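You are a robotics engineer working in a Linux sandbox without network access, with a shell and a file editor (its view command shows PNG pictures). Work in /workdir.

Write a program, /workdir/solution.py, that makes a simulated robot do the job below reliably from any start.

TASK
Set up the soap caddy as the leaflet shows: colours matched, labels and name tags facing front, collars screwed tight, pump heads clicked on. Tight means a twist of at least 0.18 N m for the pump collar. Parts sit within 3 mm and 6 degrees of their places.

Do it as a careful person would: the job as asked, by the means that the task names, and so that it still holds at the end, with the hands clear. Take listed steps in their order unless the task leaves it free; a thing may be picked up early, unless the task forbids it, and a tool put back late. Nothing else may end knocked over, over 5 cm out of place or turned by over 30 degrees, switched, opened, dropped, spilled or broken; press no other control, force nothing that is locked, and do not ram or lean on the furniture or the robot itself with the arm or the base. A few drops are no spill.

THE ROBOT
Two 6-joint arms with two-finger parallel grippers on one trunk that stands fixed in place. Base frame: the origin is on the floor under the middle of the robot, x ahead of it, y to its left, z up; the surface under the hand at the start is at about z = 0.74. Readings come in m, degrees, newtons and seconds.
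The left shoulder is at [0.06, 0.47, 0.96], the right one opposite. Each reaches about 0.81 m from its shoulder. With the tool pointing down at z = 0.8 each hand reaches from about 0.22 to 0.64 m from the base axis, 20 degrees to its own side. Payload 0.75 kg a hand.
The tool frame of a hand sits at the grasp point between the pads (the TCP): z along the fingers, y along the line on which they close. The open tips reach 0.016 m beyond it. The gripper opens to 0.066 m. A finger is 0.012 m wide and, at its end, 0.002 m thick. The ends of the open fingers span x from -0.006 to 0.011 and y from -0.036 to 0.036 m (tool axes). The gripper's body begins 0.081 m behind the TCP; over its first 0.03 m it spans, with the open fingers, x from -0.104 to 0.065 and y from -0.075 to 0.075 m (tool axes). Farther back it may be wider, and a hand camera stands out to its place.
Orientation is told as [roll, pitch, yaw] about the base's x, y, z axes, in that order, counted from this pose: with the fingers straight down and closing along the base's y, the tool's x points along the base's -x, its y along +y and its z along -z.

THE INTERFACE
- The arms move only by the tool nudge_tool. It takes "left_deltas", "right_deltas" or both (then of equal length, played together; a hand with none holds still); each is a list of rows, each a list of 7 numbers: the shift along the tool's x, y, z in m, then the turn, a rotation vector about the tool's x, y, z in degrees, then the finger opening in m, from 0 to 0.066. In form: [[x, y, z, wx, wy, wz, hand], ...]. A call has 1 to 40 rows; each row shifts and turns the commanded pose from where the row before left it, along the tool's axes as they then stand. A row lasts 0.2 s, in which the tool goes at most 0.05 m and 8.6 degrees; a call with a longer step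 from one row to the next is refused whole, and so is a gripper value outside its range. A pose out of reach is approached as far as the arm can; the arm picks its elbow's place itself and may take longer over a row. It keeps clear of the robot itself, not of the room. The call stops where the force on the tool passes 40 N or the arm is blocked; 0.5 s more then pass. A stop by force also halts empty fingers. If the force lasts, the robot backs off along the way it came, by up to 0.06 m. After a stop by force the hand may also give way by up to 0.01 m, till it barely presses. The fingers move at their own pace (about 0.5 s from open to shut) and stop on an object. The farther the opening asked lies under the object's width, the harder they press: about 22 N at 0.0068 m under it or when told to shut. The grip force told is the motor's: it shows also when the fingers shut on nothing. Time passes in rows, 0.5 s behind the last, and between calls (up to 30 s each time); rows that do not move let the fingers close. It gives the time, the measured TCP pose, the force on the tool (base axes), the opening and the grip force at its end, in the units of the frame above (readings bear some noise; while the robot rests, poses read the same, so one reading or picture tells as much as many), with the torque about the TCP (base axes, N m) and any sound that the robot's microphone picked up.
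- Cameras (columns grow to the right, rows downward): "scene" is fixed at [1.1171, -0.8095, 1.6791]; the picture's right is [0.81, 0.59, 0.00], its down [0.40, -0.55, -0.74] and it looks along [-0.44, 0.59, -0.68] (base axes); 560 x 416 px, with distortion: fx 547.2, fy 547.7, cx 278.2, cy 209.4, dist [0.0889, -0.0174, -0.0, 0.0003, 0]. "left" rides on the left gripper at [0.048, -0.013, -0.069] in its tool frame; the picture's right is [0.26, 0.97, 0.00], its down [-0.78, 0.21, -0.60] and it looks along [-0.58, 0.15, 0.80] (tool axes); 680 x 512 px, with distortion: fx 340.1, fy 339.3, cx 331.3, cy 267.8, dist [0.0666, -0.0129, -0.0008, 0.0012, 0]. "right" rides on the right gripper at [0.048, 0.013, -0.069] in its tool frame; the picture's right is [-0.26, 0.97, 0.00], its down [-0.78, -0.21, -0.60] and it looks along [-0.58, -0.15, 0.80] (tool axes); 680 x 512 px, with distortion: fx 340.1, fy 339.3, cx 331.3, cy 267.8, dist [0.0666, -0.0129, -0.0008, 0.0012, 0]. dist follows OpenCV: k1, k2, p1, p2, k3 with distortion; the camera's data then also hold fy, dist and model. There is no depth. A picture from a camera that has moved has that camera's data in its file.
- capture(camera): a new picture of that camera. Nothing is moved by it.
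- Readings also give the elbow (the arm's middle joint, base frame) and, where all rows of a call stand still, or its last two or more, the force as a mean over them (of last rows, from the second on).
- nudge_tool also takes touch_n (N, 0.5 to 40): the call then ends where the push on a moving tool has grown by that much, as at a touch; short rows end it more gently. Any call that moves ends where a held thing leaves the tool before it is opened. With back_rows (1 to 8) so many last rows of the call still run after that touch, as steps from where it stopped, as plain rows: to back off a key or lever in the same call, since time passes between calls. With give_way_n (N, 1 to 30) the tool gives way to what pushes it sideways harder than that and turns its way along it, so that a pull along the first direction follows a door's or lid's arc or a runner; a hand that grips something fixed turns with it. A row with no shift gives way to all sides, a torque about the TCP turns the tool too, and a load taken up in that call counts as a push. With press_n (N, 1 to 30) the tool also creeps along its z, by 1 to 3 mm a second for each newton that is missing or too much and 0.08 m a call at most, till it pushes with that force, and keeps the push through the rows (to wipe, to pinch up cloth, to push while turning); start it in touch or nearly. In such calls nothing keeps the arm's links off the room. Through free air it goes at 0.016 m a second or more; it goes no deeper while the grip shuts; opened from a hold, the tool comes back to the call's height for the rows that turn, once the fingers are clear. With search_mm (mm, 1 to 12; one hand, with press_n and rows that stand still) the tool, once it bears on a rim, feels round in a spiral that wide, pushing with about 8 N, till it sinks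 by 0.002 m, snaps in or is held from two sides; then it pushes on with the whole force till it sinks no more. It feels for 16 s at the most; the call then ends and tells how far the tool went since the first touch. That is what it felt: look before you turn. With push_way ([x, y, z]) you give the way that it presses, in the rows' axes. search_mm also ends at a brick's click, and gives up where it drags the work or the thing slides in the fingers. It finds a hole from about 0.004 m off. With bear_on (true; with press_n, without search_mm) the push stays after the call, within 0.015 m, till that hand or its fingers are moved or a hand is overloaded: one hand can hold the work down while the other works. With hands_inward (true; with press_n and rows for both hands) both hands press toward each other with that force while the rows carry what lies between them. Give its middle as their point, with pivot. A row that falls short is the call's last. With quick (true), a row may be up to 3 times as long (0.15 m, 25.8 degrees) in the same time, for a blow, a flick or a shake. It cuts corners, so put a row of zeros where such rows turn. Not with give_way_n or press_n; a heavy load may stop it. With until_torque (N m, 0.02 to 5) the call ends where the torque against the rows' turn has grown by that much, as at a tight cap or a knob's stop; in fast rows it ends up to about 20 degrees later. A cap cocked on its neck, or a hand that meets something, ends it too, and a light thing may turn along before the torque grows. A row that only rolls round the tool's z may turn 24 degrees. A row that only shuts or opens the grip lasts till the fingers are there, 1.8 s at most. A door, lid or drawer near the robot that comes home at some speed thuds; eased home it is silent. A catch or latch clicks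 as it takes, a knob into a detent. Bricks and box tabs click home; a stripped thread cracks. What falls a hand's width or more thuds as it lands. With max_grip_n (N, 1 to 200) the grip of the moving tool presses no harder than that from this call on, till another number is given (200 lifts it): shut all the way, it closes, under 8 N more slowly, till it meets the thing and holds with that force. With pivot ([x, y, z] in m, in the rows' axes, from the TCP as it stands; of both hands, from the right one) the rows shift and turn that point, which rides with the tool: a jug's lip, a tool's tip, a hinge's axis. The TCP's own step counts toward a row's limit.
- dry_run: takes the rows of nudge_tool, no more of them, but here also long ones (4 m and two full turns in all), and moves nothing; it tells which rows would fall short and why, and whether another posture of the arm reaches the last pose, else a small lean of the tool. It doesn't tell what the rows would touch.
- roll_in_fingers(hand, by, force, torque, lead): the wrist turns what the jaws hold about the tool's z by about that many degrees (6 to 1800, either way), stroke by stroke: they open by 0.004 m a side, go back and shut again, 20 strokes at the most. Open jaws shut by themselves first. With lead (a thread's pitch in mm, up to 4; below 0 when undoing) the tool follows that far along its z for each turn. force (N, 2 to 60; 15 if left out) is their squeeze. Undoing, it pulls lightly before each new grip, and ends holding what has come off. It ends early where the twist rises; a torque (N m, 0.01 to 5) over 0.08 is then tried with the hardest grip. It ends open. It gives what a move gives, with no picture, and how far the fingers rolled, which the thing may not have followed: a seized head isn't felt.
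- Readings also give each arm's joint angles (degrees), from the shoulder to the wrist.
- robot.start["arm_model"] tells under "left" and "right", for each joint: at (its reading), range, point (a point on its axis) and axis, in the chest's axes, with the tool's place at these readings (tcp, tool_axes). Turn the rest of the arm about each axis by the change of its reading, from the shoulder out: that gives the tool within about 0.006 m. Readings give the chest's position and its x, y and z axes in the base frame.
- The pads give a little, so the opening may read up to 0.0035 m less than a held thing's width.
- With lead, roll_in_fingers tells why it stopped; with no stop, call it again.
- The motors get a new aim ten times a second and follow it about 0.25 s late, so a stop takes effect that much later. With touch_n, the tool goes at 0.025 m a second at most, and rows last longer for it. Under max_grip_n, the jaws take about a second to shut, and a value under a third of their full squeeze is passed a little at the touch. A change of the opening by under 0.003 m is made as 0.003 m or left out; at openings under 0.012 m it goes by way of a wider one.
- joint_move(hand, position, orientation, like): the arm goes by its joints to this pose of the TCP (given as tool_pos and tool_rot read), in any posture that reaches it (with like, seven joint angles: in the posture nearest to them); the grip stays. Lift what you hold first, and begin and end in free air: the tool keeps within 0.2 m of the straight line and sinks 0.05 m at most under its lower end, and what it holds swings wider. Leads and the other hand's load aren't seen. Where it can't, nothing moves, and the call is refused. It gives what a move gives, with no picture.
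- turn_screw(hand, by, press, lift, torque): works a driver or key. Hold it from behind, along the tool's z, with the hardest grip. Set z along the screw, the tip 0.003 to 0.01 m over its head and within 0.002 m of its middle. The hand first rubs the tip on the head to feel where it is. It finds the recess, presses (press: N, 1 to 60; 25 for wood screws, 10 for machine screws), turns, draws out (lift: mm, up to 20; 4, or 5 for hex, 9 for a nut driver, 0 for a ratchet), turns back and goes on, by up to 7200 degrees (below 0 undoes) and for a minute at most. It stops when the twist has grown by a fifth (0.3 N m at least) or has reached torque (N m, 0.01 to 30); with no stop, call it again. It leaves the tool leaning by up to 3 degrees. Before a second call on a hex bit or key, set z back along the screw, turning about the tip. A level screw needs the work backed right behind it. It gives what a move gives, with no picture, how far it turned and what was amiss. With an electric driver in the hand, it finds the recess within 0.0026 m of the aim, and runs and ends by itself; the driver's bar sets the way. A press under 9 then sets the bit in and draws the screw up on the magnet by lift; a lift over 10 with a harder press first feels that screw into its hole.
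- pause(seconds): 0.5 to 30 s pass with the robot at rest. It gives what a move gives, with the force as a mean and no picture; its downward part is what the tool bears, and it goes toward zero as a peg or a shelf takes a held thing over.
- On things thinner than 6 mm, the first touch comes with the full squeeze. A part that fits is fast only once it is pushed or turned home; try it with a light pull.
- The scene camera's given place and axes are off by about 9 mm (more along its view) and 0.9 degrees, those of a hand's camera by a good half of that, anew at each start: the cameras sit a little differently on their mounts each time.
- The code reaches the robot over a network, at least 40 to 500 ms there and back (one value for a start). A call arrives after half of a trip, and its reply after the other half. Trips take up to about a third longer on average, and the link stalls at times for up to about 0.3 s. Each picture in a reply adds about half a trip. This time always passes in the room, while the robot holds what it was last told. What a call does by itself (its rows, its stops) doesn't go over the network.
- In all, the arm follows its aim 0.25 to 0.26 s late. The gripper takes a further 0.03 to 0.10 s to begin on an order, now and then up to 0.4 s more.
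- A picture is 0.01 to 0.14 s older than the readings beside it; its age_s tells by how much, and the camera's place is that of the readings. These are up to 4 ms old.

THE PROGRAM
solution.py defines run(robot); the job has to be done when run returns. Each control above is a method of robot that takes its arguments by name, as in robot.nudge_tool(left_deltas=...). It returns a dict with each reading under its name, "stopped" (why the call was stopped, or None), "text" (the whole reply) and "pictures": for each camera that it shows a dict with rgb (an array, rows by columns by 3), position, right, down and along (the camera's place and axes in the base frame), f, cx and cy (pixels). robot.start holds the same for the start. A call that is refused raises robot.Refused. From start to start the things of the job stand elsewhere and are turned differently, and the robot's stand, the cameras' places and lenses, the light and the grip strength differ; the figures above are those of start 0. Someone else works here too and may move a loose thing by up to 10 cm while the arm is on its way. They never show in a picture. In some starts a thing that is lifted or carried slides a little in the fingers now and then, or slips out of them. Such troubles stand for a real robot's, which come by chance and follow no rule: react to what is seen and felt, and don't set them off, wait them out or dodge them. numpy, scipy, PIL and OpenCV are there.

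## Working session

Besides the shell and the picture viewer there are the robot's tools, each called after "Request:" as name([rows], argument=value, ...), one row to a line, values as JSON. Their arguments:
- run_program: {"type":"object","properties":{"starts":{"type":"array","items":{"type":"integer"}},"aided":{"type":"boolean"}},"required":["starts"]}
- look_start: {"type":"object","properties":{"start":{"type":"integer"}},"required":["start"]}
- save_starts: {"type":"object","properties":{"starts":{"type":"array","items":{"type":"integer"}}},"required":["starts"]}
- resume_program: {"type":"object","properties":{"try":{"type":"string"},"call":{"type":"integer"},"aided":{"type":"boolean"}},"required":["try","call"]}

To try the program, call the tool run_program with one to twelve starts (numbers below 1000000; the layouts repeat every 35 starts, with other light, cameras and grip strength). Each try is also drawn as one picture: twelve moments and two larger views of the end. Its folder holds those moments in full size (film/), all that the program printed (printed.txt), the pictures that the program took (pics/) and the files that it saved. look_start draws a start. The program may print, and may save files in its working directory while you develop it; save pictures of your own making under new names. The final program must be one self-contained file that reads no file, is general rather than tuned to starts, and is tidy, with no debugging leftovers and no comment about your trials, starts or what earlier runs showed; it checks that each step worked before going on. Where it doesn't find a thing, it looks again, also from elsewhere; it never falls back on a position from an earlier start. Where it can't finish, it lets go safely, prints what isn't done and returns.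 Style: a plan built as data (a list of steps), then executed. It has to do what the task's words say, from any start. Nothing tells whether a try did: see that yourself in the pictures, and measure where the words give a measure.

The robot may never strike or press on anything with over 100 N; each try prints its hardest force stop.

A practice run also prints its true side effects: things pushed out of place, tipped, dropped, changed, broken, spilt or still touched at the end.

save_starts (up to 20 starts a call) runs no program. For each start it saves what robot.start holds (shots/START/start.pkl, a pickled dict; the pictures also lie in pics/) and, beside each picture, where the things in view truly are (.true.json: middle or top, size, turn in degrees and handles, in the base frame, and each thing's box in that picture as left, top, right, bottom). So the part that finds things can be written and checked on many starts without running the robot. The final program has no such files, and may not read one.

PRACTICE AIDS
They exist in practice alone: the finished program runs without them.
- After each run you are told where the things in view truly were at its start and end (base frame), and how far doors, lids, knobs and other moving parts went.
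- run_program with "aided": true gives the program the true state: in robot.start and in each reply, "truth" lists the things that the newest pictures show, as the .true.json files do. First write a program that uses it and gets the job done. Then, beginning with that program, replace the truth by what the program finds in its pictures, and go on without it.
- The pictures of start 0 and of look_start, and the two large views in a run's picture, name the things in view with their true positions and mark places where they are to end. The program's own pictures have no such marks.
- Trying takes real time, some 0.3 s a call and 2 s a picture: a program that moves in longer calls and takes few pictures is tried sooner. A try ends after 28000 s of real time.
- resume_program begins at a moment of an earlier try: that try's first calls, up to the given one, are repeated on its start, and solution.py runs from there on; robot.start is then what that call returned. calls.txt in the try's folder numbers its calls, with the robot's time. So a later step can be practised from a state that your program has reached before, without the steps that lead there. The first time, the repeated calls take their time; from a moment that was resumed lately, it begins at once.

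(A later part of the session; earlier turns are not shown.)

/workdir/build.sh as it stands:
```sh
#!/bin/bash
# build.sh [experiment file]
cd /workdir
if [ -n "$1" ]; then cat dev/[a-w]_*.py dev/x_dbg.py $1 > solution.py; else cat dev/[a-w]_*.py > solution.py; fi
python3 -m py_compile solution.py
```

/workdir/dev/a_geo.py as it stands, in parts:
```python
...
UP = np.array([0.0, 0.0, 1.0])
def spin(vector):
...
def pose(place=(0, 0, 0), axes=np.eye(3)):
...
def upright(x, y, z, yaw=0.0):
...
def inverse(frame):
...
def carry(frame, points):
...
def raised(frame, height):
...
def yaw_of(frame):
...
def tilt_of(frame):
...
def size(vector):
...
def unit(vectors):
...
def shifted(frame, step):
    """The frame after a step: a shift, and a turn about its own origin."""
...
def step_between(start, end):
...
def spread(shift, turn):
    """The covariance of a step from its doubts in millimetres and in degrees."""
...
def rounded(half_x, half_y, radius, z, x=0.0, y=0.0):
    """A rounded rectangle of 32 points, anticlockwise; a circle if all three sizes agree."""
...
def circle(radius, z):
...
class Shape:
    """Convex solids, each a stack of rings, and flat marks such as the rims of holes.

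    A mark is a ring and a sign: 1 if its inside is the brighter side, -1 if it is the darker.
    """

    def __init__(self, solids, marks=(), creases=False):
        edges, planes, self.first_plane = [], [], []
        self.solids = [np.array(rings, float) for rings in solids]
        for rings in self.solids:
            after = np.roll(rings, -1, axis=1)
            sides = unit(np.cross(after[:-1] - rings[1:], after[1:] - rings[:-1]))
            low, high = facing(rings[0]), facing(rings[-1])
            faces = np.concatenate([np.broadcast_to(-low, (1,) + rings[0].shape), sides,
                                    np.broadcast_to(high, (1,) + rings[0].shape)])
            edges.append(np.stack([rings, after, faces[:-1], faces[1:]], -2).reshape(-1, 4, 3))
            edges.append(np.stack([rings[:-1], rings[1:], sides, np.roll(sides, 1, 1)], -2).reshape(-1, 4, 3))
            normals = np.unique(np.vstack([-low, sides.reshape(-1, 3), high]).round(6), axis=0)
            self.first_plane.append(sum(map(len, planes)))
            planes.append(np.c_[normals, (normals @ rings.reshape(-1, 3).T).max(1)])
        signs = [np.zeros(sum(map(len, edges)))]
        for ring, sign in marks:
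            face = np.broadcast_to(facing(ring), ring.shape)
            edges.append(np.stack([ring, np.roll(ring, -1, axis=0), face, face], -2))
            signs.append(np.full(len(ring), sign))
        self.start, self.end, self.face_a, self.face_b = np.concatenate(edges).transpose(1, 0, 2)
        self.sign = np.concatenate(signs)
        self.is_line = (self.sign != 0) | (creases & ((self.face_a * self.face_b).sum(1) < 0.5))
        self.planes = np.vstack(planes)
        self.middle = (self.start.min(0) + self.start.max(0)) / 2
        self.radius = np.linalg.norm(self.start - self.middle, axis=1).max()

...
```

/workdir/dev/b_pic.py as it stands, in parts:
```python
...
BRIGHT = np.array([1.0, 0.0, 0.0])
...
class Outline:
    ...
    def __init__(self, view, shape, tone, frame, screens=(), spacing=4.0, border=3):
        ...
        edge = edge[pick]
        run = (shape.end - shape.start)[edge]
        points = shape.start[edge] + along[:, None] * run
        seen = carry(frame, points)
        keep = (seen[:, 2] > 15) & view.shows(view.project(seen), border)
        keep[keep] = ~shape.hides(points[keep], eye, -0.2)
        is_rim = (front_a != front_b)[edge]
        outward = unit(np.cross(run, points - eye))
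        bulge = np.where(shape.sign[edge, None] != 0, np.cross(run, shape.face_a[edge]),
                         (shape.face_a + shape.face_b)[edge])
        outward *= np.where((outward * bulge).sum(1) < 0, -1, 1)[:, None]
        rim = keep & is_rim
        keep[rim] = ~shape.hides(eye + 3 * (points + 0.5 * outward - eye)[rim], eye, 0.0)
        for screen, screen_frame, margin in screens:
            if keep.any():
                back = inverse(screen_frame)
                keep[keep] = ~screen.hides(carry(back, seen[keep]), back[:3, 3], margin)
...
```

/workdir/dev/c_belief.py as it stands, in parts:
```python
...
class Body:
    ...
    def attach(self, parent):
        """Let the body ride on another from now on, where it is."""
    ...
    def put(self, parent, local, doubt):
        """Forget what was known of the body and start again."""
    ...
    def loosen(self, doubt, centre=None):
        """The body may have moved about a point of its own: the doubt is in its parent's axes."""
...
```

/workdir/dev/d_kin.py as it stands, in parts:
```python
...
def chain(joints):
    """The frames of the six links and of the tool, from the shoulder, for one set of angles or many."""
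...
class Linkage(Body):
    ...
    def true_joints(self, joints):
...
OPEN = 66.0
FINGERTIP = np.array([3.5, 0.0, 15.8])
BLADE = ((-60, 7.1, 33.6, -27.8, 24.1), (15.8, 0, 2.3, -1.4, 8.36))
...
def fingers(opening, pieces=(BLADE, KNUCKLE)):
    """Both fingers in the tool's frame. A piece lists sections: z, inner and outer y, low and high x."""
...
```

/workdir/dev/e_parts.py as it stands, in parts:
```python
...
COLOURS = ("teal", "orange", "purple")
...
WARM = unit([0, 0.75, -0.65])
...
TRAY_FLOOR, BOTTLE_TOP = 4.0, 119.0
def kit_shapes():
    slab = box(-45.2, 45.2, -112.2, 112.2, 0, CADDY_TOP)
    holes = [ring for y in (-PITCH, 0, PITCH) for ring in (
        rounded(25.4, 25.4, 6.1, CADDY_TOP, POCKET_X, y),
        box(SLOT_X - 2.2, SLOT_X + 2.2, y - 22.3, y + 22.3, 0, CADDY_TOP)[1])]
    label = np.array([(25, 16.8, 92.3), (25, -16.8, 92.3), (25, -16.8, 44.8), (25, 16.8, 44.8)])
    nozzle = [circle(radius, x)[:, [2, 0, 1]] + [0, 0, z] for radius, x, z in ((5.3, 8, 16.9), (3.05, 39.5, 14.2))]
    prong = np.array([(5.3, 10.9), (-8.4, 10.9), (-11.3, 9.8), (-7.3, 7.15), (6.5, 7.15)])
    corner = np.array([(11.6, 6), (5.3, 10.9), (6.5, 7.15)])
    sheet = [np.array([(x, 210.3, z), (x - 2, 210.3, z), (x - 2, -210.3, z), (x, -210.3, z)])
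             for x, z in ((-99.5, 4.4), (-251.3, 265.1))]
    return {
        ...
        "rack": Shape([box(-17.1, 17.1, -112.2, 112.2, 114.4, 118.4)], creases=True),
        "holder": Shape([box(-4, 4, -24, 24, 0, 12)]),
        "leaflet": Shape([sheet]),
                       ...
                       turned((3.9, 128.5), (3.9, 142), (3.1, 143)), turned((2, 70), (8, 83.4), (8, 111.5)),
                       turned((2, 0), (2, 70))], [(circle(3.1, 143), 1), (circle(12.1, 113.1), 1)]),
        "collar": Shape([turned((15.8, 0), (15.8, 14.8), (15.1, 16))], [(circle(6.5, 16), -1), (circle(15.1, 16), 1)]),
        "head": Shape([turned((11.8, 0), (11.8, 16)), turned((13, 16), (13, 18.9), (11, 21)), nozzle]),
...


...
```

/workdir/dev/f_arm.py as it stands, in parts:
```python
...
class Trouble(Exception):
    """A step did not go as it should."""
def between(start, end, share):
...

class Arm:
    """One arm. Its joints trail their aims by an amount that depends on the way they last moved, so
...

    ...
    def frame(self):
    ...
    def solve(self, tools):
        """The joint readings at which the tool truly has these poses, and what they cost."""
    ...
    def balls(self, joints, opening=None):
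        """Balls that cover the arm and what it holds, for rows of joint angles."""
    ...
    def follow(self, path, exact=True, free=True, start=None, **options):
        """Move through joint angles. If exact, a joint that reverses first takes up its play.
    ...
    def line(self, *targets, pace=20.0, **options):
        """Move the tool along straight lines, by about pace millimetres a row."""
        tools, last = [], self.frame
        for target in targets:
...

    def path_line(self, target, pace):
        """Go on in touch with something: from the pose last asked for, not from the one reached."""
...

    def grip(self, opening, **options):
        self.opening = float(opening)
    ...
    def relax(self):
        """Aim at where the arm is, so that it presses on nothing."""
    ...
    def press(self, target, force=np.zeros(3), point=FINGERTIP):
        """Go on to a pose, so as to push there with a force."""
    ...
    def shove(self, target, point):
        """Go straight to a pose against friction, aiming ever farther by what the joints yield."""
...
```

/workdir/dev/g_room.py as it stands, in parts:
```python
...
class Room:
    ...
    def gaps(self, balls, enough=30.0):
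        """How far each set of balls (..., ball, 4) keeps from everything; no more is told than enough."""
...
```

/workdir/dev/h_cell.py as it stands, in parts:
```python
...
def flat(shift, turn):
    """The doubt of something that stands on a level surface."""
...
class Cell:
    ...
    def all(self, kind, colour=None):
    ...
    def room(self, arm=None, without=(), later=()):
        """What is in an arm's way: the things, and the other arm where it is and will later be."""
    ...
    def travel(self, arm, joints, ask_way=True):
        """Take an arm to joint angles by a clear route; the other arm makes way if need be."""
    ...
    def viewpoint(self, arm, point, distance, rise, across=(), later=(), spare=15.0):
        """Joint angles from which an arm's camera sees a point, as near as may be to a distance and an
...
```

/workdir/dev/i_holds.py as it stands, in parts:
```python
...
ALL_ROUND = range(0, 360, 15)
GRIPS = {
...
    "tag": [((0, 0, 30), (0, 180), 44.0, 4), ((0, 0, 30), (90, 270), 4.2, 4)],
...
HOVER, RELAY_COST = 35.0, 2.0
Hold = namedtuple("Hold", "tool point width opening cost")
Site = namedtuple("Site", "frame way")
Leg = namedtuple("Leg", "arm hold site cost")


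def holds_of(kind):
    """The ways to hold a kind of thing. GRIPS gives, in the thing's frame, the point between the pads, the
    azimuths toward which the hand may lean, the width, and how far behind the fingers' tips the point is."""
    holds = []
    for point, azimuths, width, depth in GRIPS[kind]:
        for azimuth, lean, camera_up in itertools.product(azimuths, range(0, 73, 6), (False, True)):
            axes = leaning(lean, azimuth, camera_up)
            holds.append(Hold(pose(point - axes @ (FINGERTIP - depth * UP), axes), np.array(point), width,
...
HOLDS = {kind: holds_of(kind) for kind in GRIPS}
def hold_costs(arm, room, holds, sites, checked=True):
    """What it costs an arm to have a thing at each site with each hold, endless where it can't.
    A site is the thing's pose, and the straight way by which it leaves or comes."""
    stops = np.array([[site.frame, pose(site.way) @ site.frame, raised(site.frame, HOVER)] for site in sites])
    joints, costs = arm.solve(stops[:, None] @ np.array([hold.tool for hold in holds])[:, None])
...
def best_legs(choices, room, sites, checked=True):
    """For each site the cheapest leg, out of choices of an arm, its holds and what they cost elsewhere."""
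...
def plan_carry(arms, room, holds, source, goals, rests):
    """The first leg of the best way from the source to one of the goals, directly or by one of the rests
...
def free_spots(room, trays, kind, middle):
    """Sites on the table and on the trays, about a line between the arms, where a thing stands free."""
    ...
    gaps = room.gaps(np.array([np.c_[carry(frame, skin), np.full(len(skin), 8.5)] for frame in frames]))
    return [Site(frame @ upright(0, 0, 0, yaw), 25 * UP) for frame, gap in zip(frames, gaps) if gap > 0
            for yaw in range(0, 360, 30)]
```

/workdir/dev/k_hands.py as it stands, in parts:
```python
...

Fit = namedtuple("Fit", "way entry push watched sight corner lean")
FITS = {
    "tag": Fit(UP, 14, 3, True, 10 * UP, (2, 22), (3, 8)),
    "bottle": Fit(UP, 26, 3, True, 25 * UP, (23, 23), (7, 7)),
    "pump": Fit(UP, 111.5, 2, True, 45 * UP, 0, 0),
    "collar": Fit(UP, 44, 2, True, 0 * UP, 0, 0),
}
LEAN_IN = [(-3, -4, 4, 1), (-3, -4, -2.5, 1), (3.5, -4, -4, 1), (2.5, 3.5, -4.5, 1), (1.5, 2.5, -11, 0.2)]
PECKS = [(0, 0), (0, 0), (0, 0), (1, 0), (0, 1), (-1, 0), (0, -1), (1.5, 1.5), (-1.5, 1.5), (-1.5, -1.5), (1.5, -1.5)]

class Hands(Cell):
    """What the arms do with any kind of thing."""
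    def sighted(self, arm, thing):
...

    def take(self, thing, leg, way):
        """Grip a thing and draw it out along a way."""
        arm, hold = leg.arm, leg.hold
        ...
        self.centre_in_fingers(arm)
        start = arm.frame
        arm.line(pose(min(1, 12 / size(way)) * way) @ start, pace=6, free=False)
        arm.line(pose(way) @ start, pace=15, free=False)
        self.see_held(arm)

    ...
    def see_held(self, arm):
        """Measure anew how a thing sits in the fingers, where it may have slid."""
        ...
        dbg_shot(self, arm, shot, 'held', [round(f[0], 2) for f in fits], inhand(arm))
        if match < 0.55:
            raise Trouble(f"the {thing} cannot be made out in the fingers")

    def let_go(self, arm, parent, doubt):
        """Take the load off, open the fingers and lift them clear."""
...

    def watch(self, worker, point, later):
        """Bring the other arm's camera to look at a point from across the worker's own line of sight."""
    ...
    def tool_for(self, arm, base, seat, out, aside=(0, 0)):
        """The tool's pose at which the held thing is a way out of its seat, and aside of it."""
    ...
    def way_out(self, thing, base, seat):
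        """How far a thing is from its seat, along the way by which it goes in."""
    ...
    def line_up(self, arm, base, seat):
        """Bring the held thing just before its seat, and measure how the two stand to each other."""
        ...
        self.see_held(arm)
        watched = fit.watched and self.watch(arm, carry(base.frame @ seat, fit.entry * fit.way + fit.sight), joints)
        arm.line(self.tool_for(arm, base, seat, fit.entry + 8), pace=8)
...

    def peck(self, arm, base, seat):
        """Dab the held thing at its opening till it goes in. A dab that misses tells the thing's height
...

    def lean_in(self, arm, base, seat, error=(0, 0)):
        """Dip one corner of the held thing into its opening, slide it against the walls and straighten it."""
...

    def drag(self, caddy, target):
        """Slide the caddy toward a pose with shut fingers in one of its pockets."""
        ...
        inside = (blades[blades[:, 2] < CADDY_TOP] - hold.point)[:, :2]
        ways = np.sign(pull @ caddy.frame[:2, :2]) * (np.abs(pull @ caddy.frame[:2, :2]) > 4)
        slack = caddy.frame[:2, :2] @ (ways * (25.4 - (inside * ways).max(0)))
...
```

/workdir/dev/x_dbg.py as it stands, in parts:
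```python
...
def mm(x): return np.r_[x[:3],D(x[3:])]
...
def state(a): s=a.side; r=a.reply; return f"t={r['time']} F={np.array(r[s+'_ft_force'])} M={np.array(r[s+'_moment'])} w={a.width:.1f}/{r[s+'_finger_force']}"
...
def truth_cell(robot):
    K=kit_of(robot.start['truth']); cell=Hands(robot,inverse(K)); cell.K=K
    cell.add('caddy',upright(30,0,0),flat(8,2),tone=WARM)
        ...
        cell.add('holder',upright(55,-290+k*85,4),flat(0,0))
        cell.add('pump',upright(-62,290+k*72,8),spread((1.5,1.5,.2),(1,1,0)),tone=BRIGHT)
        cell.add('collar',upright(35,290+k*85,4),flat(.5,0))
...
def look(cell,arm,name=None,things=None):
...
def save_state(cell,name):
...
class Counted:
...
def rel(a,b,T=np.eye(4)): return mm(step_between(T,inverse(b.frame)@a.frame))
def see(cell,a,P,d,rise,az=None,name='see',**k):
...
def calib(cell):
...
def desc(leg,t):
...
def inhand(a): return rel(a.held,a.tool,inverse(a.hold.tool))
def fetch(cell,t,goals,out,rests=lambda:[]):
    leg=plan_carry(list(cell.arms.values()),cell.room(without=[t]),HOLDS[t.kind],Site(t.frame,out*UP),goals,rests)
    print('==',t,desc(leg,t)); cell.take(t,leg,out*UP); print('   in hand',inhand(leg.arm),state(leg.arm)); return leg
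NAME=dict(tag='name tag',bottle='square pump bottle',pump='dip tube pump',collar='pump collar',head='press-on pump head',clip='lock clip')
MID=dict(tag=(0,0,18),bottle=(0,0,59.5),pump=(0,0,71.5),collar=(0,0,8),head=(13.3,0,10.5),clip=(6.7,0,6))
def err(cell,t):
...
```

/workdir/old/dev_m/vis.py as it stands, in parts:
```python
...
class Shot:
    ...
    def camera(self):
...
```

```bash
cd /workdir; python3 - <<'E'
s=open('dev/a_geo.py').read()
s=s.replace("A mark is a ring and a sign: 1 if its inside is the brighter side, -1 if it is the darker.","A mark is a ring and a sign: 1 if its inside is the brighter side, -1 if it is the darker, else 0.")
s=s.replace("        self.is_line = (self.sign != 0) |","        self.is_mark = np.arange(len(self.sign)) >= len(signs[0])\n        self.is_line = self.is_mark |")
open('dev/a_geo.py','w').write(s)
s=open('dev/b_pic.py').read()
s=s.replace("shape.sign[edge, None] != 0,","shape.is_mark[edge, None],")
open('dev/b_pic.py','w').write(s)
s=open('dev/e_parts.py').read()
s=s.replace("[(circle(3.1, 143), 1), (circle(12.1, 113.1), 1)]","[(circle(12.1, 113.1), 0)]").replace("[(circle(6.5, 16), -1), (circle(15.1, 16), 1)]","[(circle(6.5, 16), 0), (circle(15.1, 16), 0)]")
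open('dev/e_parts.py','w').write(s)
s=open('dev/x_dbg.py').read()
s=s.replace(",tone=BRIGHT)",")")
s+='''SEAT=dict(tag=(SLOT_X,20,30),bottle=(POCKET_X,8,25))
def stage_drag(cell,target):
    caddy=cell.all('caddy')[0]
    for i in range(3):
        cell.drag(caddy,target); see(cell,cell.arms['right'],caddy.frame[:3,3]+(0,0,33),240,65); e=mm(step_between(target,caddy.frame)); print('seen',e)
        if size(e[:2])+abs(e[5])<12: break
def put_in(cell,t,base,seats,out):
    goals=[Site(base.frame@s,(FITS[t.kind].entry+12)*base.frame[:3,:3]@FITS[t.kind].way) for s in seats]
    leg=fetch(cell,t,goals,out); A=leg.arm; seat=inverse(base.frame)@leg.site.frame
    cell.insert(A,base,seat); cell.let_go(A,base,spread(.7,.7)); cell.all('caddy')[0].loosen(flat(.3,.2)); cell.look(A); print('   seated',rel(t,base,seat),err(cell,t),cell.robot.calls)
    t.put(base,seat,flat(.3,.5) if t.kind!='pump' else spread((1,1,.2),(.7,.7,0)))
'''
open('dev/x_dbg.py','w').write(s)
s=open('dev/k_hands.py').read()
a=s.index("    def peck(self"); b=s.index("    def lean_in")
s=s[:a]+s[b:]
a=s.index("    def lean_in"); b=s.index("    def drag(")
s=s[:a]+'''    def lean_in(self, arm, base, seat, attempt):
        """Dip one corner of the held thing into its opening, slide it against the walls and straighten it."""
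        thing, fit = arm.held, FITS[arm.held.kind]
        options = []
        for signs in itertools.product((-1, 1), repeat=2):
            corner, tools = np.r_[np.multiply(signs, fit.corner), 0], []
            for x, y, out, lean in LEAN_IN:
                axes = spin(np.radians(lean * np.array([-signs[1] * fit.lean[1], signs[0] * fit.lean[0], 0])))
                place = corner + np.r_[np.multiply(signs, (x, y)), fit.entry + out]
                tools.append(base.frame @ seat @ pose(place, axes) @ pose(-corner) @ inverse(thing.local))
            joints, costs = arm.solve(np.array(tools))
            gap = self.room(arm, without=[base]).gaps(arm.balls(joints), enough=8.0).min()
            options.append((costs.max() - 0.5 * gap, tools))
        options.sort(key=lambda option: option[0])
        options = [tools for cost, tools in options if cost <= options[0][0] + 1.5]
        first, *others = options[attempt % len(options)]
        arm.line(first, pace=6)
        arm.glide(*others)
        print('      lean', rel(thing, base, seat))

    def insert(self, arm, base, seat):
        """Put the held thing into its seat, and see that it is there."""
        thing, fit = arm.held, FITS[arm.held.kind]
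        way = base.frame[:3, :3] @ fit.way
        for attempt in range(4):
            self.line_up(arm, base, seat)
            if fit.corner:
                self.lean_in(arm, base, seat, attempt)
            if not fit.corner or self.way_out(thing, base, seat) < fit.entry - 5:
                arm.line(self.tool_for(arm, base, seat, 0), pace=6, free=False)
                arm.press(self.tool_for(arm, base, seat, 0), -fit.push * way, thing.local[:3, 3])
                self.see_held(arm)
                print('      home', rel(thing, base, seat), state(arm))
                if self.way_out(thing, base, seat) < 4:
                    return
            arm.line(pose((fit.entry + 10 - self.way_out(thing, base, seat)) * way) @ arm.frame, pace=6, free=False)
        raise Trouble(f"the {thing} does not go into its place")

'''+s[b:]
s=s.replace("if match < 0.55:","if match < 0.3:")
a=s.index("PECKS = ["); b=s.index("\n",a); s=s[:a]+s[b+1:]
open('dev/k_hands.py','w').write(s)
s=open('dev/f_arm.py').read()
a=s.index("    def path_line"); b=s.index("    def grip(self")
s=s[:a]+'''    def glide(self, *targets, pace=2.0):
        """Go on slowly in touch with something: from the pose last asked for, not from the one reached."""
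        start = self.shoulder.frame @ chain(self.linkage.true_joints(self.asked))[6] @ self.tool.local
        self.follow(list(self.solve(straight([start, *targets], pace))[0]), free=False, start=self.asked)

'''+s[b:]
a=s.index("        tools, last = [], self.frame"); b=s.index("    def glide")
s=s[:a]+"        return self.follow(list(self.solve(straight([self.frame, *targets], pace))[0]), **options)\n\n"+s[b:]
s=s.replace('''class Arm:''','''def straight(poses, pace):
    """Poses along straight lines from the first pose through the others, about pace millimetres apart."""
    path = []
    for start, end in zip(poses, poses[1:]):
        step = step_between(start, end)
        count = int(max(size(step[:3]), 200 * size(step[3:])) / pace) + 1
        path += [between(start, end, (k + 1) / count) for k in range(count)]
    return np.array(path)


class Arm:''')
open('dev/f_arm.py','w').write(s)
E
cat > exp/e23.py <<'E'
def run(robot):
    robot=Counted(robot); cell=truth_cell(robot); calib(cell); R=cell.arms['right']; L=cell.arms['left']; caddy=cell.all('caddy')[0]
    stage_drag(cell,upright(-15,0,0)); save_state(cell,'s0')
    for kind,(x,z,out) in SEAT.items():
        for c in COLOURS[::-1]: put_in(cell,cell.all(kind,c)[0],caddy,[upright(x,(COLOURS.index(c)-1)*72,z)],out)
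        save_state(cell,'s'+kind)
    for c,t in zip(COLOURS,cell.all('pump')): put_in(cell,t,cell.all('bottle',c)[0],[upright(0,0,7.5,a) for a in range(0,360,30)],125)
    save_state(cell,'spump')
    t=cell.all('collar')[0]; b=cell.all('bottle','orange')[0]; goals=[Site(b.frame@upright(0,0,107,a),55*UP) for a in range(0,360,30)]
    leg=fetch(cell,t,goals,25); A=leg.arm; seat=inverse(b.frame)@leg.site.frame; print(err(cell,t))
    cell.line_up(A,b,seat); save_state(cell,'scollar')
    for out in (25,18,14,11,8,5,2):
        A.line(cell.tool_for(A,b,seat,out),pace=4,free=out>20); cell.look(A.other); print(out,rel(t,b,seat),err(cell,t),state(A))
E
./build.sh exp/e23.py
```

```text
(no output)
```

Request:
run_program(starts=[7], aided=true)

```text
start 7: the program crashed; ended at 63 s after 36 calls; force stops 0; side effects: none; picture: runs/032_start7/film.png
truly, at the start (base frame, m): square pump bottle middle [0.429, -0.317, 0.803], turned 98.0 degrees; name tag middle [0.524, -0.232, 0.762], turned 90.0 degrees; dip tube pump middle [0.41, 0.191, 0.819], turned 90.0 degrees; lock clip middle [0.605, -0.403, 0.75], turned 90.0 degrees; square pump bottle middle [0.429, -0.232, 0.803], turned 84.0 degrees; name tag middle [0.523, -0.402, 0.762], turned 90.0 degrees; dip tube pump middle [0.41, 0.263, 0.819], turned 90.0 degrees; lock clip middle [0.606, -0.318, 0.75], turned 90.0 degrees; square pump bottle middle [0.428, -0.402, 0.803], turned 94.0 degrees; name tag middle [0.524, -0.317, 0.762], turned 90.0 degrees; dip tube pump middle [0.411, 0.335, 0.819], turned 90.0 degrees; lock clip middle [0.606, -0.233, 0.75], turned 90.0 degrees; pump collar middle [0.507, 0.178, 0.752], turned 90.0 degrees; press-on pump head middle [0.6, 0.181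, 0.754], turned 105.0 degrees; pump collar middle [0.507, 0.263, 0.752], turned 90.0 degrees; press-on pump head middle [0.601, 0.26, 0.754], turned 80.0 degrees
truly, at the end (base frame, m): square pump bottle middle [0.429, -0.317, 0.803], turned 98.0 degrees; name tag middle [0.524, -0.232, 0.762], turned 90.0 degrees; dip tube pump middle [0.41, 0.191, 0.819], turned 90.0 degrees; lock clip middle [0.605, -0.403, 0.75], turned 90.0 degrees; square pump bottle middle [0.429, -0.232, 0.803], turned 84.0 degrees; name tag middle [0.523, -0.402, 0.762], turned 90.0 degrees; dip tube pump middle [0.41, 0.263, 0.819], turned 90.0 degrees; lock clip middle [0.606, -0.318, 0.75], turned 90.0 degrees; square pump bottle middle [0.428, -0.402, 0.803], turned 94.0 degrees; name tag middle [0.524, -0.317, 0.762], turned 90.0 degrees; dip tube pump middle [0.411, 0.335, 0.819], turned 90.0 degrees; lock clip middle [0.606, -0.233, 0.75], turned 90.0 degrees; pump collar middle [0.507, 0.178, 0.752], turned 90.0 degrees; press-on pump head middle [0.6, 0.181, 0.754], turned 105.0 degrees; pump collar middle [0.507, 0.263, 0.752], turned 90.0 degrees; press-on pump head middle [0.601, 0.26, 0.754], turned 80.0 degrees
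   look 1 see tool [-1.69  4.06  0.28  1.23 -2.42 -2.53] r  0.3s
   look 2 see tool [-0.54 -0.01 -0.68  0.07  0.11  0.19] r  0.2s
   look 3 see tool [-0.46  1.23  1.52  0.11  0.08 -0.17] r caddy:0.84 0.5s
   look 4 see tool [ 2.09  0.45  1.16  0.27  0.28 -0.01] r caddy:0.70 orange clip:0.47 0.2s
   look 5 see tool [ 3.97  1.42 -3.55  2.06 -1.03 -1.23] l caddy:0.32 0.8s
   look 6 see tool [ 2.14  0.89  2.25 -0.25 -0.38  0.43] l caddy:0.80 0.4s
   look 7 see tool [-0.36  1.34  0.44  0.06 -0.22 -0.03] l caddy:0.80 0.3s
   look 8 see tool [ 0.14  0.24  0.21  0.06 -0.1  -0.02] l caddy:0.75 0.2s
   look 9 sighted tool [-0.08 -0.61  1.3   0.39  0.53  0.01] l caddy:0.80 tray:0.46 teal tag:0.43 0.3s
   look 10 see tool [-0.24 -1.96 -3.    0.44  0.17  0.33] r caddy:0.50 0.6s
seen [ 0.    0.25 -0.03 -0.   -0.06  1.  ]
SAVED s0 call 36
Traceback (most recent call last):
  File "solution.py", line 1580, in run
    for c in COLOURS[::-1]: put_in(cell,cell.all(kind,c)[0],caddy,[upright(x,(COLOURS.index(c)-1)*72,z)],out)
                            ~~~~~~^^^^^^^^^^^^^^^^^^^^^^^^^^^^^^^^^^^^^^^^^^^^^^^^^^^^^^^^^^^^^^^^^^^^^^^^^^^
  File "solution.py", line 1573, in put_in
    leg=fetch(cell,t,goals,out); A=leg.arm; seat=inverse(base.frame)@leg.site.frame
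  File "solution.py", line 1556, in fetch
    print('==',t,desc(leg,t)); cell.take(t,leg,out*UP); print('   in hand',inhand(leg.arm),state(leg.arm)); return leg
                 ~~~~^^^^^^^
  File "solution.py", line 1552, in desc
    z=-(t.frame@leg.hold.tool)[:3,2]; return f"{leg.arm.side} lean {D(np.arccos(min(z[2],1))):.0f} az {D(np.arctan2(z[1],z[0]))%360:.0f} {'up' if leg.hold.tool[2,0]>0 else 'down'} w{leg.hold.width} cost {leg.cost:.2f}"
                ^^^^^^^^^^^^^
AttributeError: 'NoneType' object has no attribute 'tool'
```

```bash
cd /workdir; python3 tmp/ov.py 32 9 10 -z 1.1 -n 2; cd tmp; python3 map.py tag 7
```

```text
start 7 (0.4705, -0.0273) tag
  yaw -20 x  42  | r00... r18... r42l42  | r06... r24... r42l36  | r06... r24l48 r54l30  | r12... r30l42 r54l30  | r18... r36l36 ...l24 
  yaw -20 x  20  | r00... r12... r30l36  | r00... r18... r36l30  | r06... r24l42 r42l30  | r06... r24l36 r48l24  | r12... r30l30 r54l18 
  yaw -20 x   0  | r00... r12... r30l36  | r00... r12... r30l30  | r00... r18l36 r36l24  | r06... r24l30 r42l18  | r06... r24l24 r48l18 
  yaw -20 x -20  | r00... r06... r24l30  | r00... r12... r30l24  | r00... r12l36 r30l18  | r00... r18l24 r36l18  | r06... r18l24 r42l12 
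  yaw -20 x -45  | r00... r00... r18l24  | r00... r06... r24l18  | r00... r06l30 r24l18  | r00... r12l24 r30l12  | r00l42 r18l18 r36l06 
  yaw   0 x  42  | r12... r24... r54l42  | r12... r30... ...l36  | r18... r42... ...l30  | r24... r48l54 ...l24  | r24... r54l42 ...l18 
  yaw   0 x  20  | r06... r18... r42l36  | r06... r24l54 r48l30  | r12... r30l48 r54l24  | r18... r36l42 ...l18  | r24... r42l36 ...l18 
  yaw   0 x   0  | r00... r12l54 r36l30  | r06... r18l48 r42l24  | r06... r24l42 r48l18  | r12... r30l36 r54l12  | r18l54 r36l30 ...l12 
  yaw   0 x -20  | r00... r12l48 r30l24  | r00... r12l42 r30l18  | r00... r18l36 r36l18  | r06l54 r24l30 r42l12  | r12l42 r30l24 r54l06 
  yaw   0 x -45  | r00... r06l36 r18l18  | r00l54 r06l30 r24l12  | r00l48 r12l24 r30l06  | r00l42 r18l24 r36l06  | r06l36 r24l18 r42l00 
  yaw  20 x  42  | r18... r24l48 r36l24  | r18... r24l42 r48l24  | r24... r30l36 ...l18  | r24... r36l36 ...l12  | r30l54 ...l30 ...l12 
  yaw  20 x  20  | r12... r18l42 r30l24  | r18... r24l36 r36l18  | r18... r24l30 ...l12  | r24l54 r30l30 ...l12  | r24l48 r42l24 ...l06 
  yaw  20 x   0  | r06... r12l36 r24l18  | r12... r18l30 r30l12  | r18l54 r24l30 ...l12  | r18l42 r24l24 ...l06  | r24l42 r36l18 ...l00 
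  yaw  20 x -20  | r06... r12l30 r24l12  | r06l54 r12l30 r30l12  | r12l42 r18l24 r36l06  | r12l42 r24l24 ...l00  | r18l36 r30l18 ...l00 
  yaw  20 x -45  | r00l54 r06l30 r18l12  | r00l42 r12l24 r24l06  | r06l36 r12l18 r30l00  | r06l36 r18l18 r48l00  | r12l30 r24l12 ...l00 
```

View /workdir/tmp/a.png

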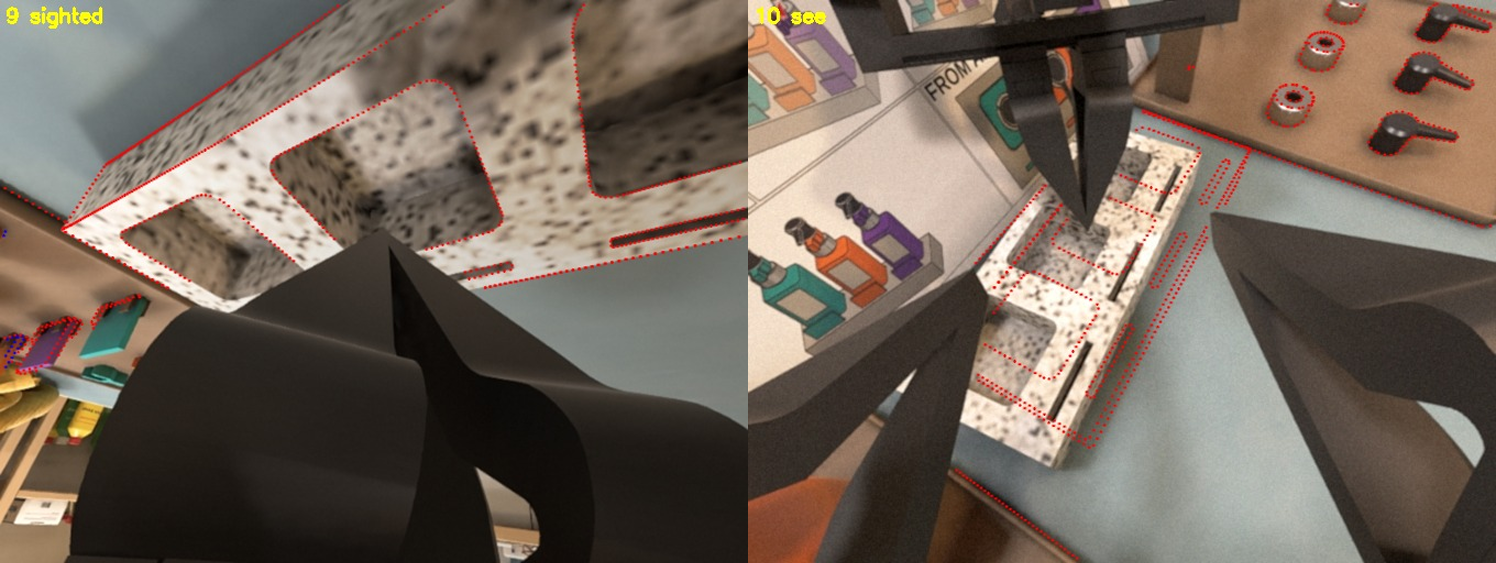

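```bash
cd /workdir; python3 - <<'E'
s=open('dev/k_hands.py').read()
a=s.index("        ways = np.sign(pull @ caddy.frame")
s=s[:a]+'''        along = unit(pull @ caddy.frame[:2, :2])
        ways = np.sign(along) * (np.abs(along) > 0.35)
        slack = np.r_[caddy.frame[:2, :2] @ (ways * (25.4 - (inside * ways).max(0))), 0]
        arm.line(start, pace=10)
        arm.line(pose(slack) @ start, pace=6, free=False)
        arm.shove(pose(slack + np.r_[pull, 0]) @ start, FINGERTIP)
        arm.relax()
        back = pose(-0.6 * slack) @ arm.frame
        arm.line(back, raised(back, HOVER), pace=10)
        caddy.local = shifted(caddy.local, np.array([x, y, 0, 0, 0, turn / 100]))
        caddy.loosen(flat(4 + 0.1 * size(pull), 2 + 0.06 * size(pull)))
        self.locate(caddy, arm)
'''
s=s.replace('''    def take(self''','''    def locate(self, thing, arm):
        """Look at a thing from one side after another, ever less sure of its place, till it is made out."""
        middle, sights = carry(thing.frame, thing.shape.middle), []
        for attempt, arm in enumerate((arm, arm, arm.other, arm)):
            joints = self.viewpoint(arm, middle, 130 + thing.shape.radius, 65, sights[-1:], spare=thing.shape.radius)
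            if joints is not None:
                arm.opening = OPEN
                self.travel(arm, joints)
                if self.look(arm).get(thing, 0) > 0.65:
                    return
                sights.append(middle - arm.camera.frame[:3, 3])
                thing.loosen(flat(6 * (attempt + 1), 4 * (attempt + 1)))
        raise Trouble(f"the {thing} cannot be made out")

    def take(self''')
open('dev/k_hands.py','w').write(s)
s=open('dev/x_dbg.py').read()
s=s.replace("see(cell,cell.arms['right'],caddy.frame[:3,3]+(0,0,33),240,65); e=mm","e=mm")
open('dev/x_dbg.py','w').write(s)
E
sed -i 's/upright(-15,0,0)/upright(-38,-8,0)/' exp/e23.py; ./build.sh exp/e23.py
```

```text
(no output)
```

Request:
run_program(starts=[7], aided=true)

```text
start 7: the program crashed; ended at 92 s after 55 calls; force stops 0; side effects: none; picture: runs/033_start7/film.png
truly, at the start (base frame, m): square pump bottle middle [0.429, -0.317, 0.803], turned 98.0 degrees; name tag middle [0.524, -0.232, 0.762], turned 90.0 degrees; dip tube pump middle [0.41, 0.191, 0.819], turned 90.0 degrees; lock clip middle [0.605, -0.403, 0.75], turned 90.0 degrees; square pump bottle middle [0.429, -0.232, 0.803], turned 84.0 degrees; name tag middle [0.523, -0.402, 0.762], turned 90.0 degrees; dip tube pump middle [0.41, 0.263, 0.819], turned 90.0 degrees; lock clip middle [0.606, -0.318, 0.75], turned 90.0 degrees; square pump bottle middle [0.428, -0.402, 0.803], turned 94.0 degrees; name tag middle [0.524, -0.317, 0.762], turned 90.0 degrees; dip tube pump middle [0.411, 0.335, 0.819], turned 90.0 degrees; lock clip middle [0.606, -0.233, 0.75], turned 90.0 degrees; pump collar middle [0.507, 0.178, 0.752], turned 90.0 degrees; press-on pump head middle [0.6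, 0.181, 0.754], turned 105.0 degrees; pump collar middle [0.507, 0.263, 0.752], turned 90.0 degrees; press-on pump head middle [0.601, 0.26, 0.754], turned 80.0 degrees
truly, at the end (base frame, m): square pump bottle middle [0.429, -0.317, 0.803], turned 98.0 degrees; name tag middle [0.524, -0.232, 0.762], turned 90.0 degrees; dip tube pump middle [0.41, 0.191, 0.819], turned 90.0 degrees; lock clip middle [0.605, -0.403, 0.75], turned 90.0 degrees; square pump bottle middle [0.429, -0.232, 0.803], turned 84.0 degrees; name tag middle [0.523, -0.402, 0.762], turned 90.0 degrees; dip tube pump middle [0.41, 0.263, 0.819], turned 90.0 degrees; lock clip middle [0.606, -0.318, 0.75], turned 90.0 degrees; square pump bottle middle [0.428, -0.402, 0.803], turned 94.0 degrees; name tag middle [0.524, -0.317, 0.762], turned 90.0 degrees; dip tube pump middle [0.411, 0.335, 0.819], turned 90.0 degrees; lock clip middle [0.606, -0.233, 0.75], turned 90.0 degrees; pump collar middle [0.507, 0.178, 0.752], turned 90.0 degrees; press-on pump head middle [0.6, 0.181, 0.754], turned 105.0 degrees; pump collar middle [0.507, 0.263, 0.752], turned 90.0 degrees; press-on pump head middle [0.601, 0.26, 0.754], turned 80.0 degrees
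   look 1 see tool [-1.41  4.11  0.23  1.28 -2.45 -2.54] r  0.3s
   look 2 see tool [-0.43 -0.2  -1.33 -0.12  0.06 -0.03] r  0.2s
   look 3 see tool [-0.98  1.36  2.23  0.16  0.16  0.  ] r caddy:0.83 0.4s
   look 4 see tool [2.04 0.9  2.18 0.44 0.14 0.14] r caddy:0.70 orange clip:0.47 0.2s
   look 5 see tool [ 3.79  1.29 -3.32  2.   -1.   -1.32] l caddy:0.31 0.8s
   look 6 see tool [ 1.69  1.04  2.15 -0.19 -0.27  0.45] l caddy:0.81 0.4s
   look 7 see tool [-0.24  1.43  0.61  0.06 -0.21 -0.02] l caddy:0.80 0.3s
   look 8 see tool [ 0.26  0.28  0.44  0.07 -0.15 -0.02] l caddy:0.75 0.2s
   look 9 sighted tool [ 0.44 -0.92  1.48  0.15 -0.22  0.15] l caddy:0.83 0.1s
   look 10 locate tool [ 0.15  0.45  0.16 -0.1   0.04  0.05] l caddy:0.76 0.6s
seen [10.55  9.23 -0.07  0.04 -0.06 14.48]
   look 11 sighted tool [ 0.22  0.68  0.19  0.13 -0.04  0.02] r caddy:0.86 0.1s
   look 12 locate tool [-0.31 -0.45 -0.55 -0.24  0.1   0.07] r pump:0.47 caddy:0.79 0.5s
seen [-0.73  2.19 -0.16  0.   -0.11  7.71]
SAVED s0 call 55
Traceback (most recent call last):
  File "solution.py", line 1596, in run
    for c in COLOURS[::-1]: put_in(cell,cell.all(kind,c)[0],caddy,[upright(x,(COLOURS.index(c)-1)*72,z)],out)
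                            ~~~~~~^^^^^^^^^^^^^^^^^^^^^^^^^^^^^^^^^^^^^^^^^^^^^^^^^^^^^^^^^^^^^^^^^^^^^^^^^^^
  File "solution.py", line 1589, in put_in
    leg=fetch(cell,t,goals,out); A=leg.arm; seat=inverse(base.frame)@leg.site.frame
  File "solution.py", line 1572, in fetch
    print('==',t,desc(leg,t)); cell.take(t,leg,out*UP); print('   in hand',inhand(leg.arm),state(leg.arm)); return leg
                 ~~~~^^^^^^^
  File "solution.py", line 1568, in desc
    z=-(t.frame@leg.hold.tool)[:3,2]; return f"{leg.arm.side} lean {D(np.arccos(min(z[2],1))):.0f} az {D(np.arctan2(z[1],z[0]))%360:.0f} {'up' if leg.hold.tool[2,0]>0 else 'down'} w{leg.hold.width} cost {leg.cost:.2f}"
                ^^^^^^^^^^^^^
AttributeError: 'NoneType' object has no attribute 'tool'
```

```bash
cd /workdir; python3 - <<'E'
s=open('dev/i_holds.py').read()
s=s.replace('''"caddy": [((POCKET_X, y, CADDY_TOP - 17), ALL_ROUND, 0.0, 0) for y in (-PITCH, 0, PITCH)],''',
'''"caddy": [((POCKET_X, y + aside, CADDY_TOP), ALL_ROUND, 0.0, 19) for y in (-PITCH, 0, PITCH) for aside in (-7, 0, 7)],''')
s=s.replace('''Site = namedtuple("Site", "frame way")
Leg = namedtuple("Leg", "arm hold site cost")
''','''Leg = namedtuple("Leg", "arm hold site cost")


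class Site(namedtuple("Site", "base seat way")):
    """A thing's pose on a base (or in the world), and the straight way by which it leaves, in its own axes."""

    @property
    def frame(self):
        return self.base.frame @ self.seat if self.base else self.seat
''')
s=s.replace('''    """What it costs an arm to have a thing at each site with each hold, endless where it can't.
    A site is the thing's pose, and the straight way by which it leaves or comes."""
    stops = np.array([[site.frame, pose(site.way) @ site.frame,''','''    """What it costs an arm to have a thing at each site with each hold; endless where it can't."""
    stops = np.array([[site.frame, site.frame @ pose(site.way),''')
s=s.replace("[Site(frame @ upright(0, 0, 0, yaw), 25 * UP)","[Site(None, frame @ upright(0, 0, 0, yaw), 25 * UP)")
open('dev/i_holds.py','w').write(s)

s=open('dev/k_hands.py').read()
s=s[:s.index("    def drag(")]
s+='''    def set_down(self, arm, site):
        """Stand the held thing on an open surface."""
        thing = arm.held
        self.travel(arm, arm.solve(raised(site.frame, 25) @ inverse(thing.local))[0])
        self.see_held(arm)
        arm.line(raised(site.frame, 6) @ inverse(thing.local), pace=6)
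        arm.glide(raised(site.frame, -2.5) @ inverse(thing.local))
        place = upright(*thing.frame[:2, 3], site.frame[2, 3], yaw_of(thing.frame))
        self.let_go(arm)
        thing.put(None, place, flat(1.5, 2))
        self.sighted(arm, thing)

    def pulls(self, caddy, target):
        """Ways to pull the caddy toward a pose with shut fingers in a pocket, the best first. Each is a hold,
        the way to the pocket's wall, the pull, and the step that it gives, all in the caddy's axes."""
        wanted = step_between(np.eye(4), inverse(caddy.frame) @ target)[[0, 1, 5]] * [1, 1, CADDY_GYRATION]
        blades = np.vstack([np.linspace(*solid, 60).reshape(-1, 3) for solid in fingers(0, [BLADE]).solids])
        options = []
        for hold in HOLDS["caddy"]:
            pocket = np.array([POCKET_X, PITCH * round(hold.point[1] / PITCH)])
            inside = carry(hold.tool, blades)
            inside = inside[inside[:, 2] < CADDY_TOP, :2] - pocket
            if np.abs(inside).max() > POCKET_HALF - 2.5 or tilt_of(hold.tool) < 131:
                continue
            x, y = hold.point[:2]
            for _ in range(3):
                effect = np.linalg.pinv([[1, 0, -y / CADDY_GYRATION], [0, 1, x / CADDY_GYRATION]])
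                pull = np.linalg.lstsq(effect, wanted, rcond=None)[0]
                ways = np.sign(pull) * (np.abs(unit(pull)) > 0.4)
                x, y = np.where(ways, pocket + POCKET_HALF * ways, hold.point[:2])
            slack = ways * (POCKET_HALF - (inside * ways).max(0))
            options.append((size(wanted - effect @ pull) + 4 * hold.cost, hold, np.r_[slack, 0], np.r_[pull, 0],
                            effect @ pull / [1, 1, CADDY_GYRATION]))
        return sorted(options, key=lambda option: option[0])

    def drag(self, caddy, target):
        """Give the caddy one pull toward a pose."""
        room, best = self.room(without=[caddy]), (np.inf,)
        for left_over, hold, slack, pull, step in self.pulls(caddy, target):
            if left_over > best[0]:
                break
            site = Site(caddy, np.eye(4), slack + pull)
            leg = best_legs([(arm, [hold], 0) for arm in self.arms.values()], room, [site])[0]
            if left_over + 3 * leg.cost < best[0]:
                best = (left_over + 3 * leg.cost, leg.arm, hold, slack, pull, step)
        if not np.isfinite(best[0]):
            raise Trouble("the caddy is out of reach")
        _, arm, hold, slack, pull, (x, y, turn) = best
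        arm.opening = 0.0
        self.travel(arm, arm.solve(raised(caddy.frame @ hold.tool, HOVER))[0])
        self.sighted(arm, caddy)
        arm.line(caddy.frame @ hold.tool, pace=10)
        arm.line(caddy.frame @ pose(slack) @ hold.tool, pace=6, free=False)
        arm.shove(caddy.frame @ pose(slack + pull) @ hold.tool, FINGERTIP)
        arm.relax()
        back = pose(-0.6 * caddy.frame[:3, :3] @ slack) @ arm.frame
        arm.line(back, raised(back, HOVER), pace=10)
        caddy.local = caddy.local @ upright(x, y, 0, np.degrees(turn))
        print('   drag', arm.side, hold.point, slack, pull, 'predicted', mm(step_between(target, caddy.frame)))
        caddy.loosen(flat(4 + 0.1 * size(pull), 2 + 0.06 * size(pull)))
        self.locate(caddy, arm)
'''
a=s.index("    def let_go"); b=s.index("    def watch")
s=s[:a]+'''    def let_go(self, arm):
        """Take the load off, open the fingers and lift them clear."""
        arm.relax()
        arm.held.attach(None)
        arm.held = None
        arm.grip(arm.hold.opening)
        arm.line(raised(arm.frame, HOVER), pace=10)

'''+s[b:]
s=s.replace('''    def take(self, thing, leg, way):
        """Grip a thing and draw it out along a way."""''','''    def take(self, thing, leg):
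        """Grip a thing and lift it out of where it stands."""''')
s=s.replace('''        start = arm.frame
        arm.line(pose(min(1, 12 / size(way)) * way) @ start, pace=6, free=False)
        arm.line(pose(way) @ start, pace=15, free=False)
''','''        start = arm.frame
        arm.line(raised(start, 12), pace=6, free=False)
        arm.line(raised(start, FITS[thing.kind].lift), pace=15, free=False)
''')
a=s.index('Fit = namedtuple'); b=s.index('LEAN_IN = ')
s=s[:a]+'''Fit = namedtuple("Fit", "base seat way entry lift push sight corner lean")
FITS = {
    "tag": Fit("caddy", (SLOT_X, 0, 20), UP, 14, 28, 3, 10, (2, 22), (3, 8)),
    "bottle": Fit("caddy", (POCKET_X, 0, 8), UP, 26, 40, 3, 25, (23, 23), (7, 7)),
    "pump": Fit("bottle", (0, 0, 7.5), UP, 111.5, 125, 2, 45, None, None),
    "collar": Fit("bottle", (0, 0, 107), UP, 44, 25, 2, 0, None, None),
    "clip": Fit("bottle", (0, 0, 123.5), np.array([1.0, 0, 0]), 18, 25, 10, 6, None, None),
    "head": Fit("bottle", (0, 0, 136), UP, 14.5, 25, 20, 0, None, None),
}
CADDY_GYRATION = 68.0
'''+s[b:]
s=s.replace("watched = fit.watched and self.watch(arm, carry(base.frame @ seat, fit.entry * fit.way + fit.sight), joints)","watched = self.watch(arm, carry(base.frame @ seat, fit.entry * fit.way + fit.sight * UP), joints)")
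open('dev/k_hands.py','w').write(s)

s=open('dev/e_parts.py').read()
s=s.replace("PITCH, POCKET_X, SLOT_X, CADDY_TOP = 72.0, -10.0, 35.1, 34.0","PITCH, POCKET_X, POCKET_HALF, SLOT_X, CADDY_TOP = 72.0, -10.0, 25.4, 35.1, 34.0").replace("rounded(25.4, 25.4, 6.1,","rounded(POCKET_HALF, POCKET_HALF, 6.1,")
open('dev/e_parts.py','w').write(s)

open('dev/m_job.py','w').write('''

# ---------------------------------------------------------------------- the job

ROUND_PARTS = ("pump", "collar")


class Job(Hands):
    """Where each part belongs, and getting it there."""

    @property
    def caddy(self):
        return self.all("caddy")[0]

    def places(self, kind, colour):
        """The sites at which a part of a kind is in its place at the station of a colour."""
        fit = FITS[kind]
        base, y = (self.caddy, PITCH * (COLOURS.index(colour) - 1)) if fit.base == "caddy" else (self.all("bottle", colour)[0], 0)
        return [Site(base, pose((0, y, 0)) @ upright(*fit.seat, yaw), (fit.entry + 12) * fit.way)
                for yaw in (range(0, 360, 30) if kind in ROUND_PARTS else [0])]

    def occupant(self, kind, colour):
        place = self.places(kind, colour)[0].frame[:3, 3]
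        return next((thing for thing in self.all(kind) if not thing.lost and size(thing.frame[:3, 3] - place) < 12), None)

    def rests(self, thing, room):
        """Where a thing can be put down on its way: in the empty places of its kind, or on free ground."""
        sites = [site for colour in COLOURS if thing.kind in ("tag", "bottle", "pump")
                 and not self.occupant(thing.kind, colour) for site in self.places(thing.kind, colour)]
        if thing.kind not in ("tag", "pump"):
            sites += free_spots(room, self.all("tray"), thing.kind, self.stand.frame[1, 3])
        return sites

    def first_leg(self, thing, goals):
        room = self.room(without=[thing])
        source = Site(None, thing.frame, FITS[thing.kind].lift * UP)
        return plan_carry(self.arms.values(), room, HOLDS[thing.kind], source, goals, lambda: self.rests(thing, room))

    def deposit(self, arm, site):
        """Leave the held thing at a site."""
        thing = arm.held
        if site.base is None:
            return self.set_down(arm, site)
        self.insert(arm, site.base, site.seat)
        self.let_go(arm)
        self.caddy.loosen(flat(0.3, 0.2))
        thing.put(site.base, site.seat, flat(0.3, 0.5) if thing.kind != "pump" else spread((1, 1, 0.2), (0.7, 0.7, 0)))
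        self.sighted(arm, thing)
        print('   seated', rel(thing, site.base, site.seat), err(self, thing), self.robot.calls)

    def fetch(self, thing, goals):
        """Take a thing, by way of rests if need be, in a hold that reaches one of the goals. Returns the leg."""
        for _ in range(3):
            leg = self.first_leg(thing, goals)
            if leg.arm is None:
                break
            print('==', thing, desc(leg, thing), leg.site.frame[:3, 3])
            self.take(thing, leg)
            if any(leg.site is goal for goal in goals):
                return leg
            self.deposit(leg.arm, leg.site)
        raise Trouble(f"the {thing} cannot be brought to its place")

    def shift_caddy(self, target):
        for _ in range(5):
            miss = step_between(self.caddy.frame, target)
            print('   caddy miss', mm(miss))
            if size(miss[:2]) + 100 * abs(miss[5]) < 9:
                return
            self.drag(self.caddy, target)
''')
s=open('dev/x_dbg.py').read()
s=s.replace("cell=Hands(robot","cell=Job(robot")
a=s.index("def fetch(cell"); b=s.index("NAME=dict"); s=s[:a]+s[b:]
s=s[:s.index("SEAT=dict")]
s+='''def put_in(cell,t,c):
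    leg=cell.fetch(t,cell.places(t.kind,c)); cell.deposit(leg.arm,leg.site)
'''
open('dev/x_dbg.py','w').write(s)
E
cat > exp/e23.py <<'E'
def run(robot):
    robot=Counted(robot); cell=truth_cell(robot); calib(cell); R=cell.arms['right']; L=cell.arms['left']; caddy=cell.all('caddy')[0]
    cell.shift_caddy(upright(-25,0,0)); save_state(cell,'s0')
    for kind in ('tag','bottle'):
        for c in COLOURS[::-1]: put_in(cell,cell.all(kind,c)[0],c)
        save_state(cell,'s'+kind)
    for c,t in zip(COLOURS,cell.all('pump')): put_in(cell,t,c)
    save_state(cell,'spump')
    t=cell.all('collar')[0]; leg=cell.fetch(t,cell.places('collar','orange')); A=leg.arm; b,seat,_=leg.site
    cell.line_up(A,b,seat); save_state(cell,'scollar')
    for out in (25,18,14,11,8,5,2):
        A.line(cell.tool_for(A,b,seat,out),pace=4,free=out>20); cell.look(A.other); print(out,rel(t,b,seat),err(cell,t),state(A))
E
./build.sh exp/e23.py
```

```text
(no output)
```

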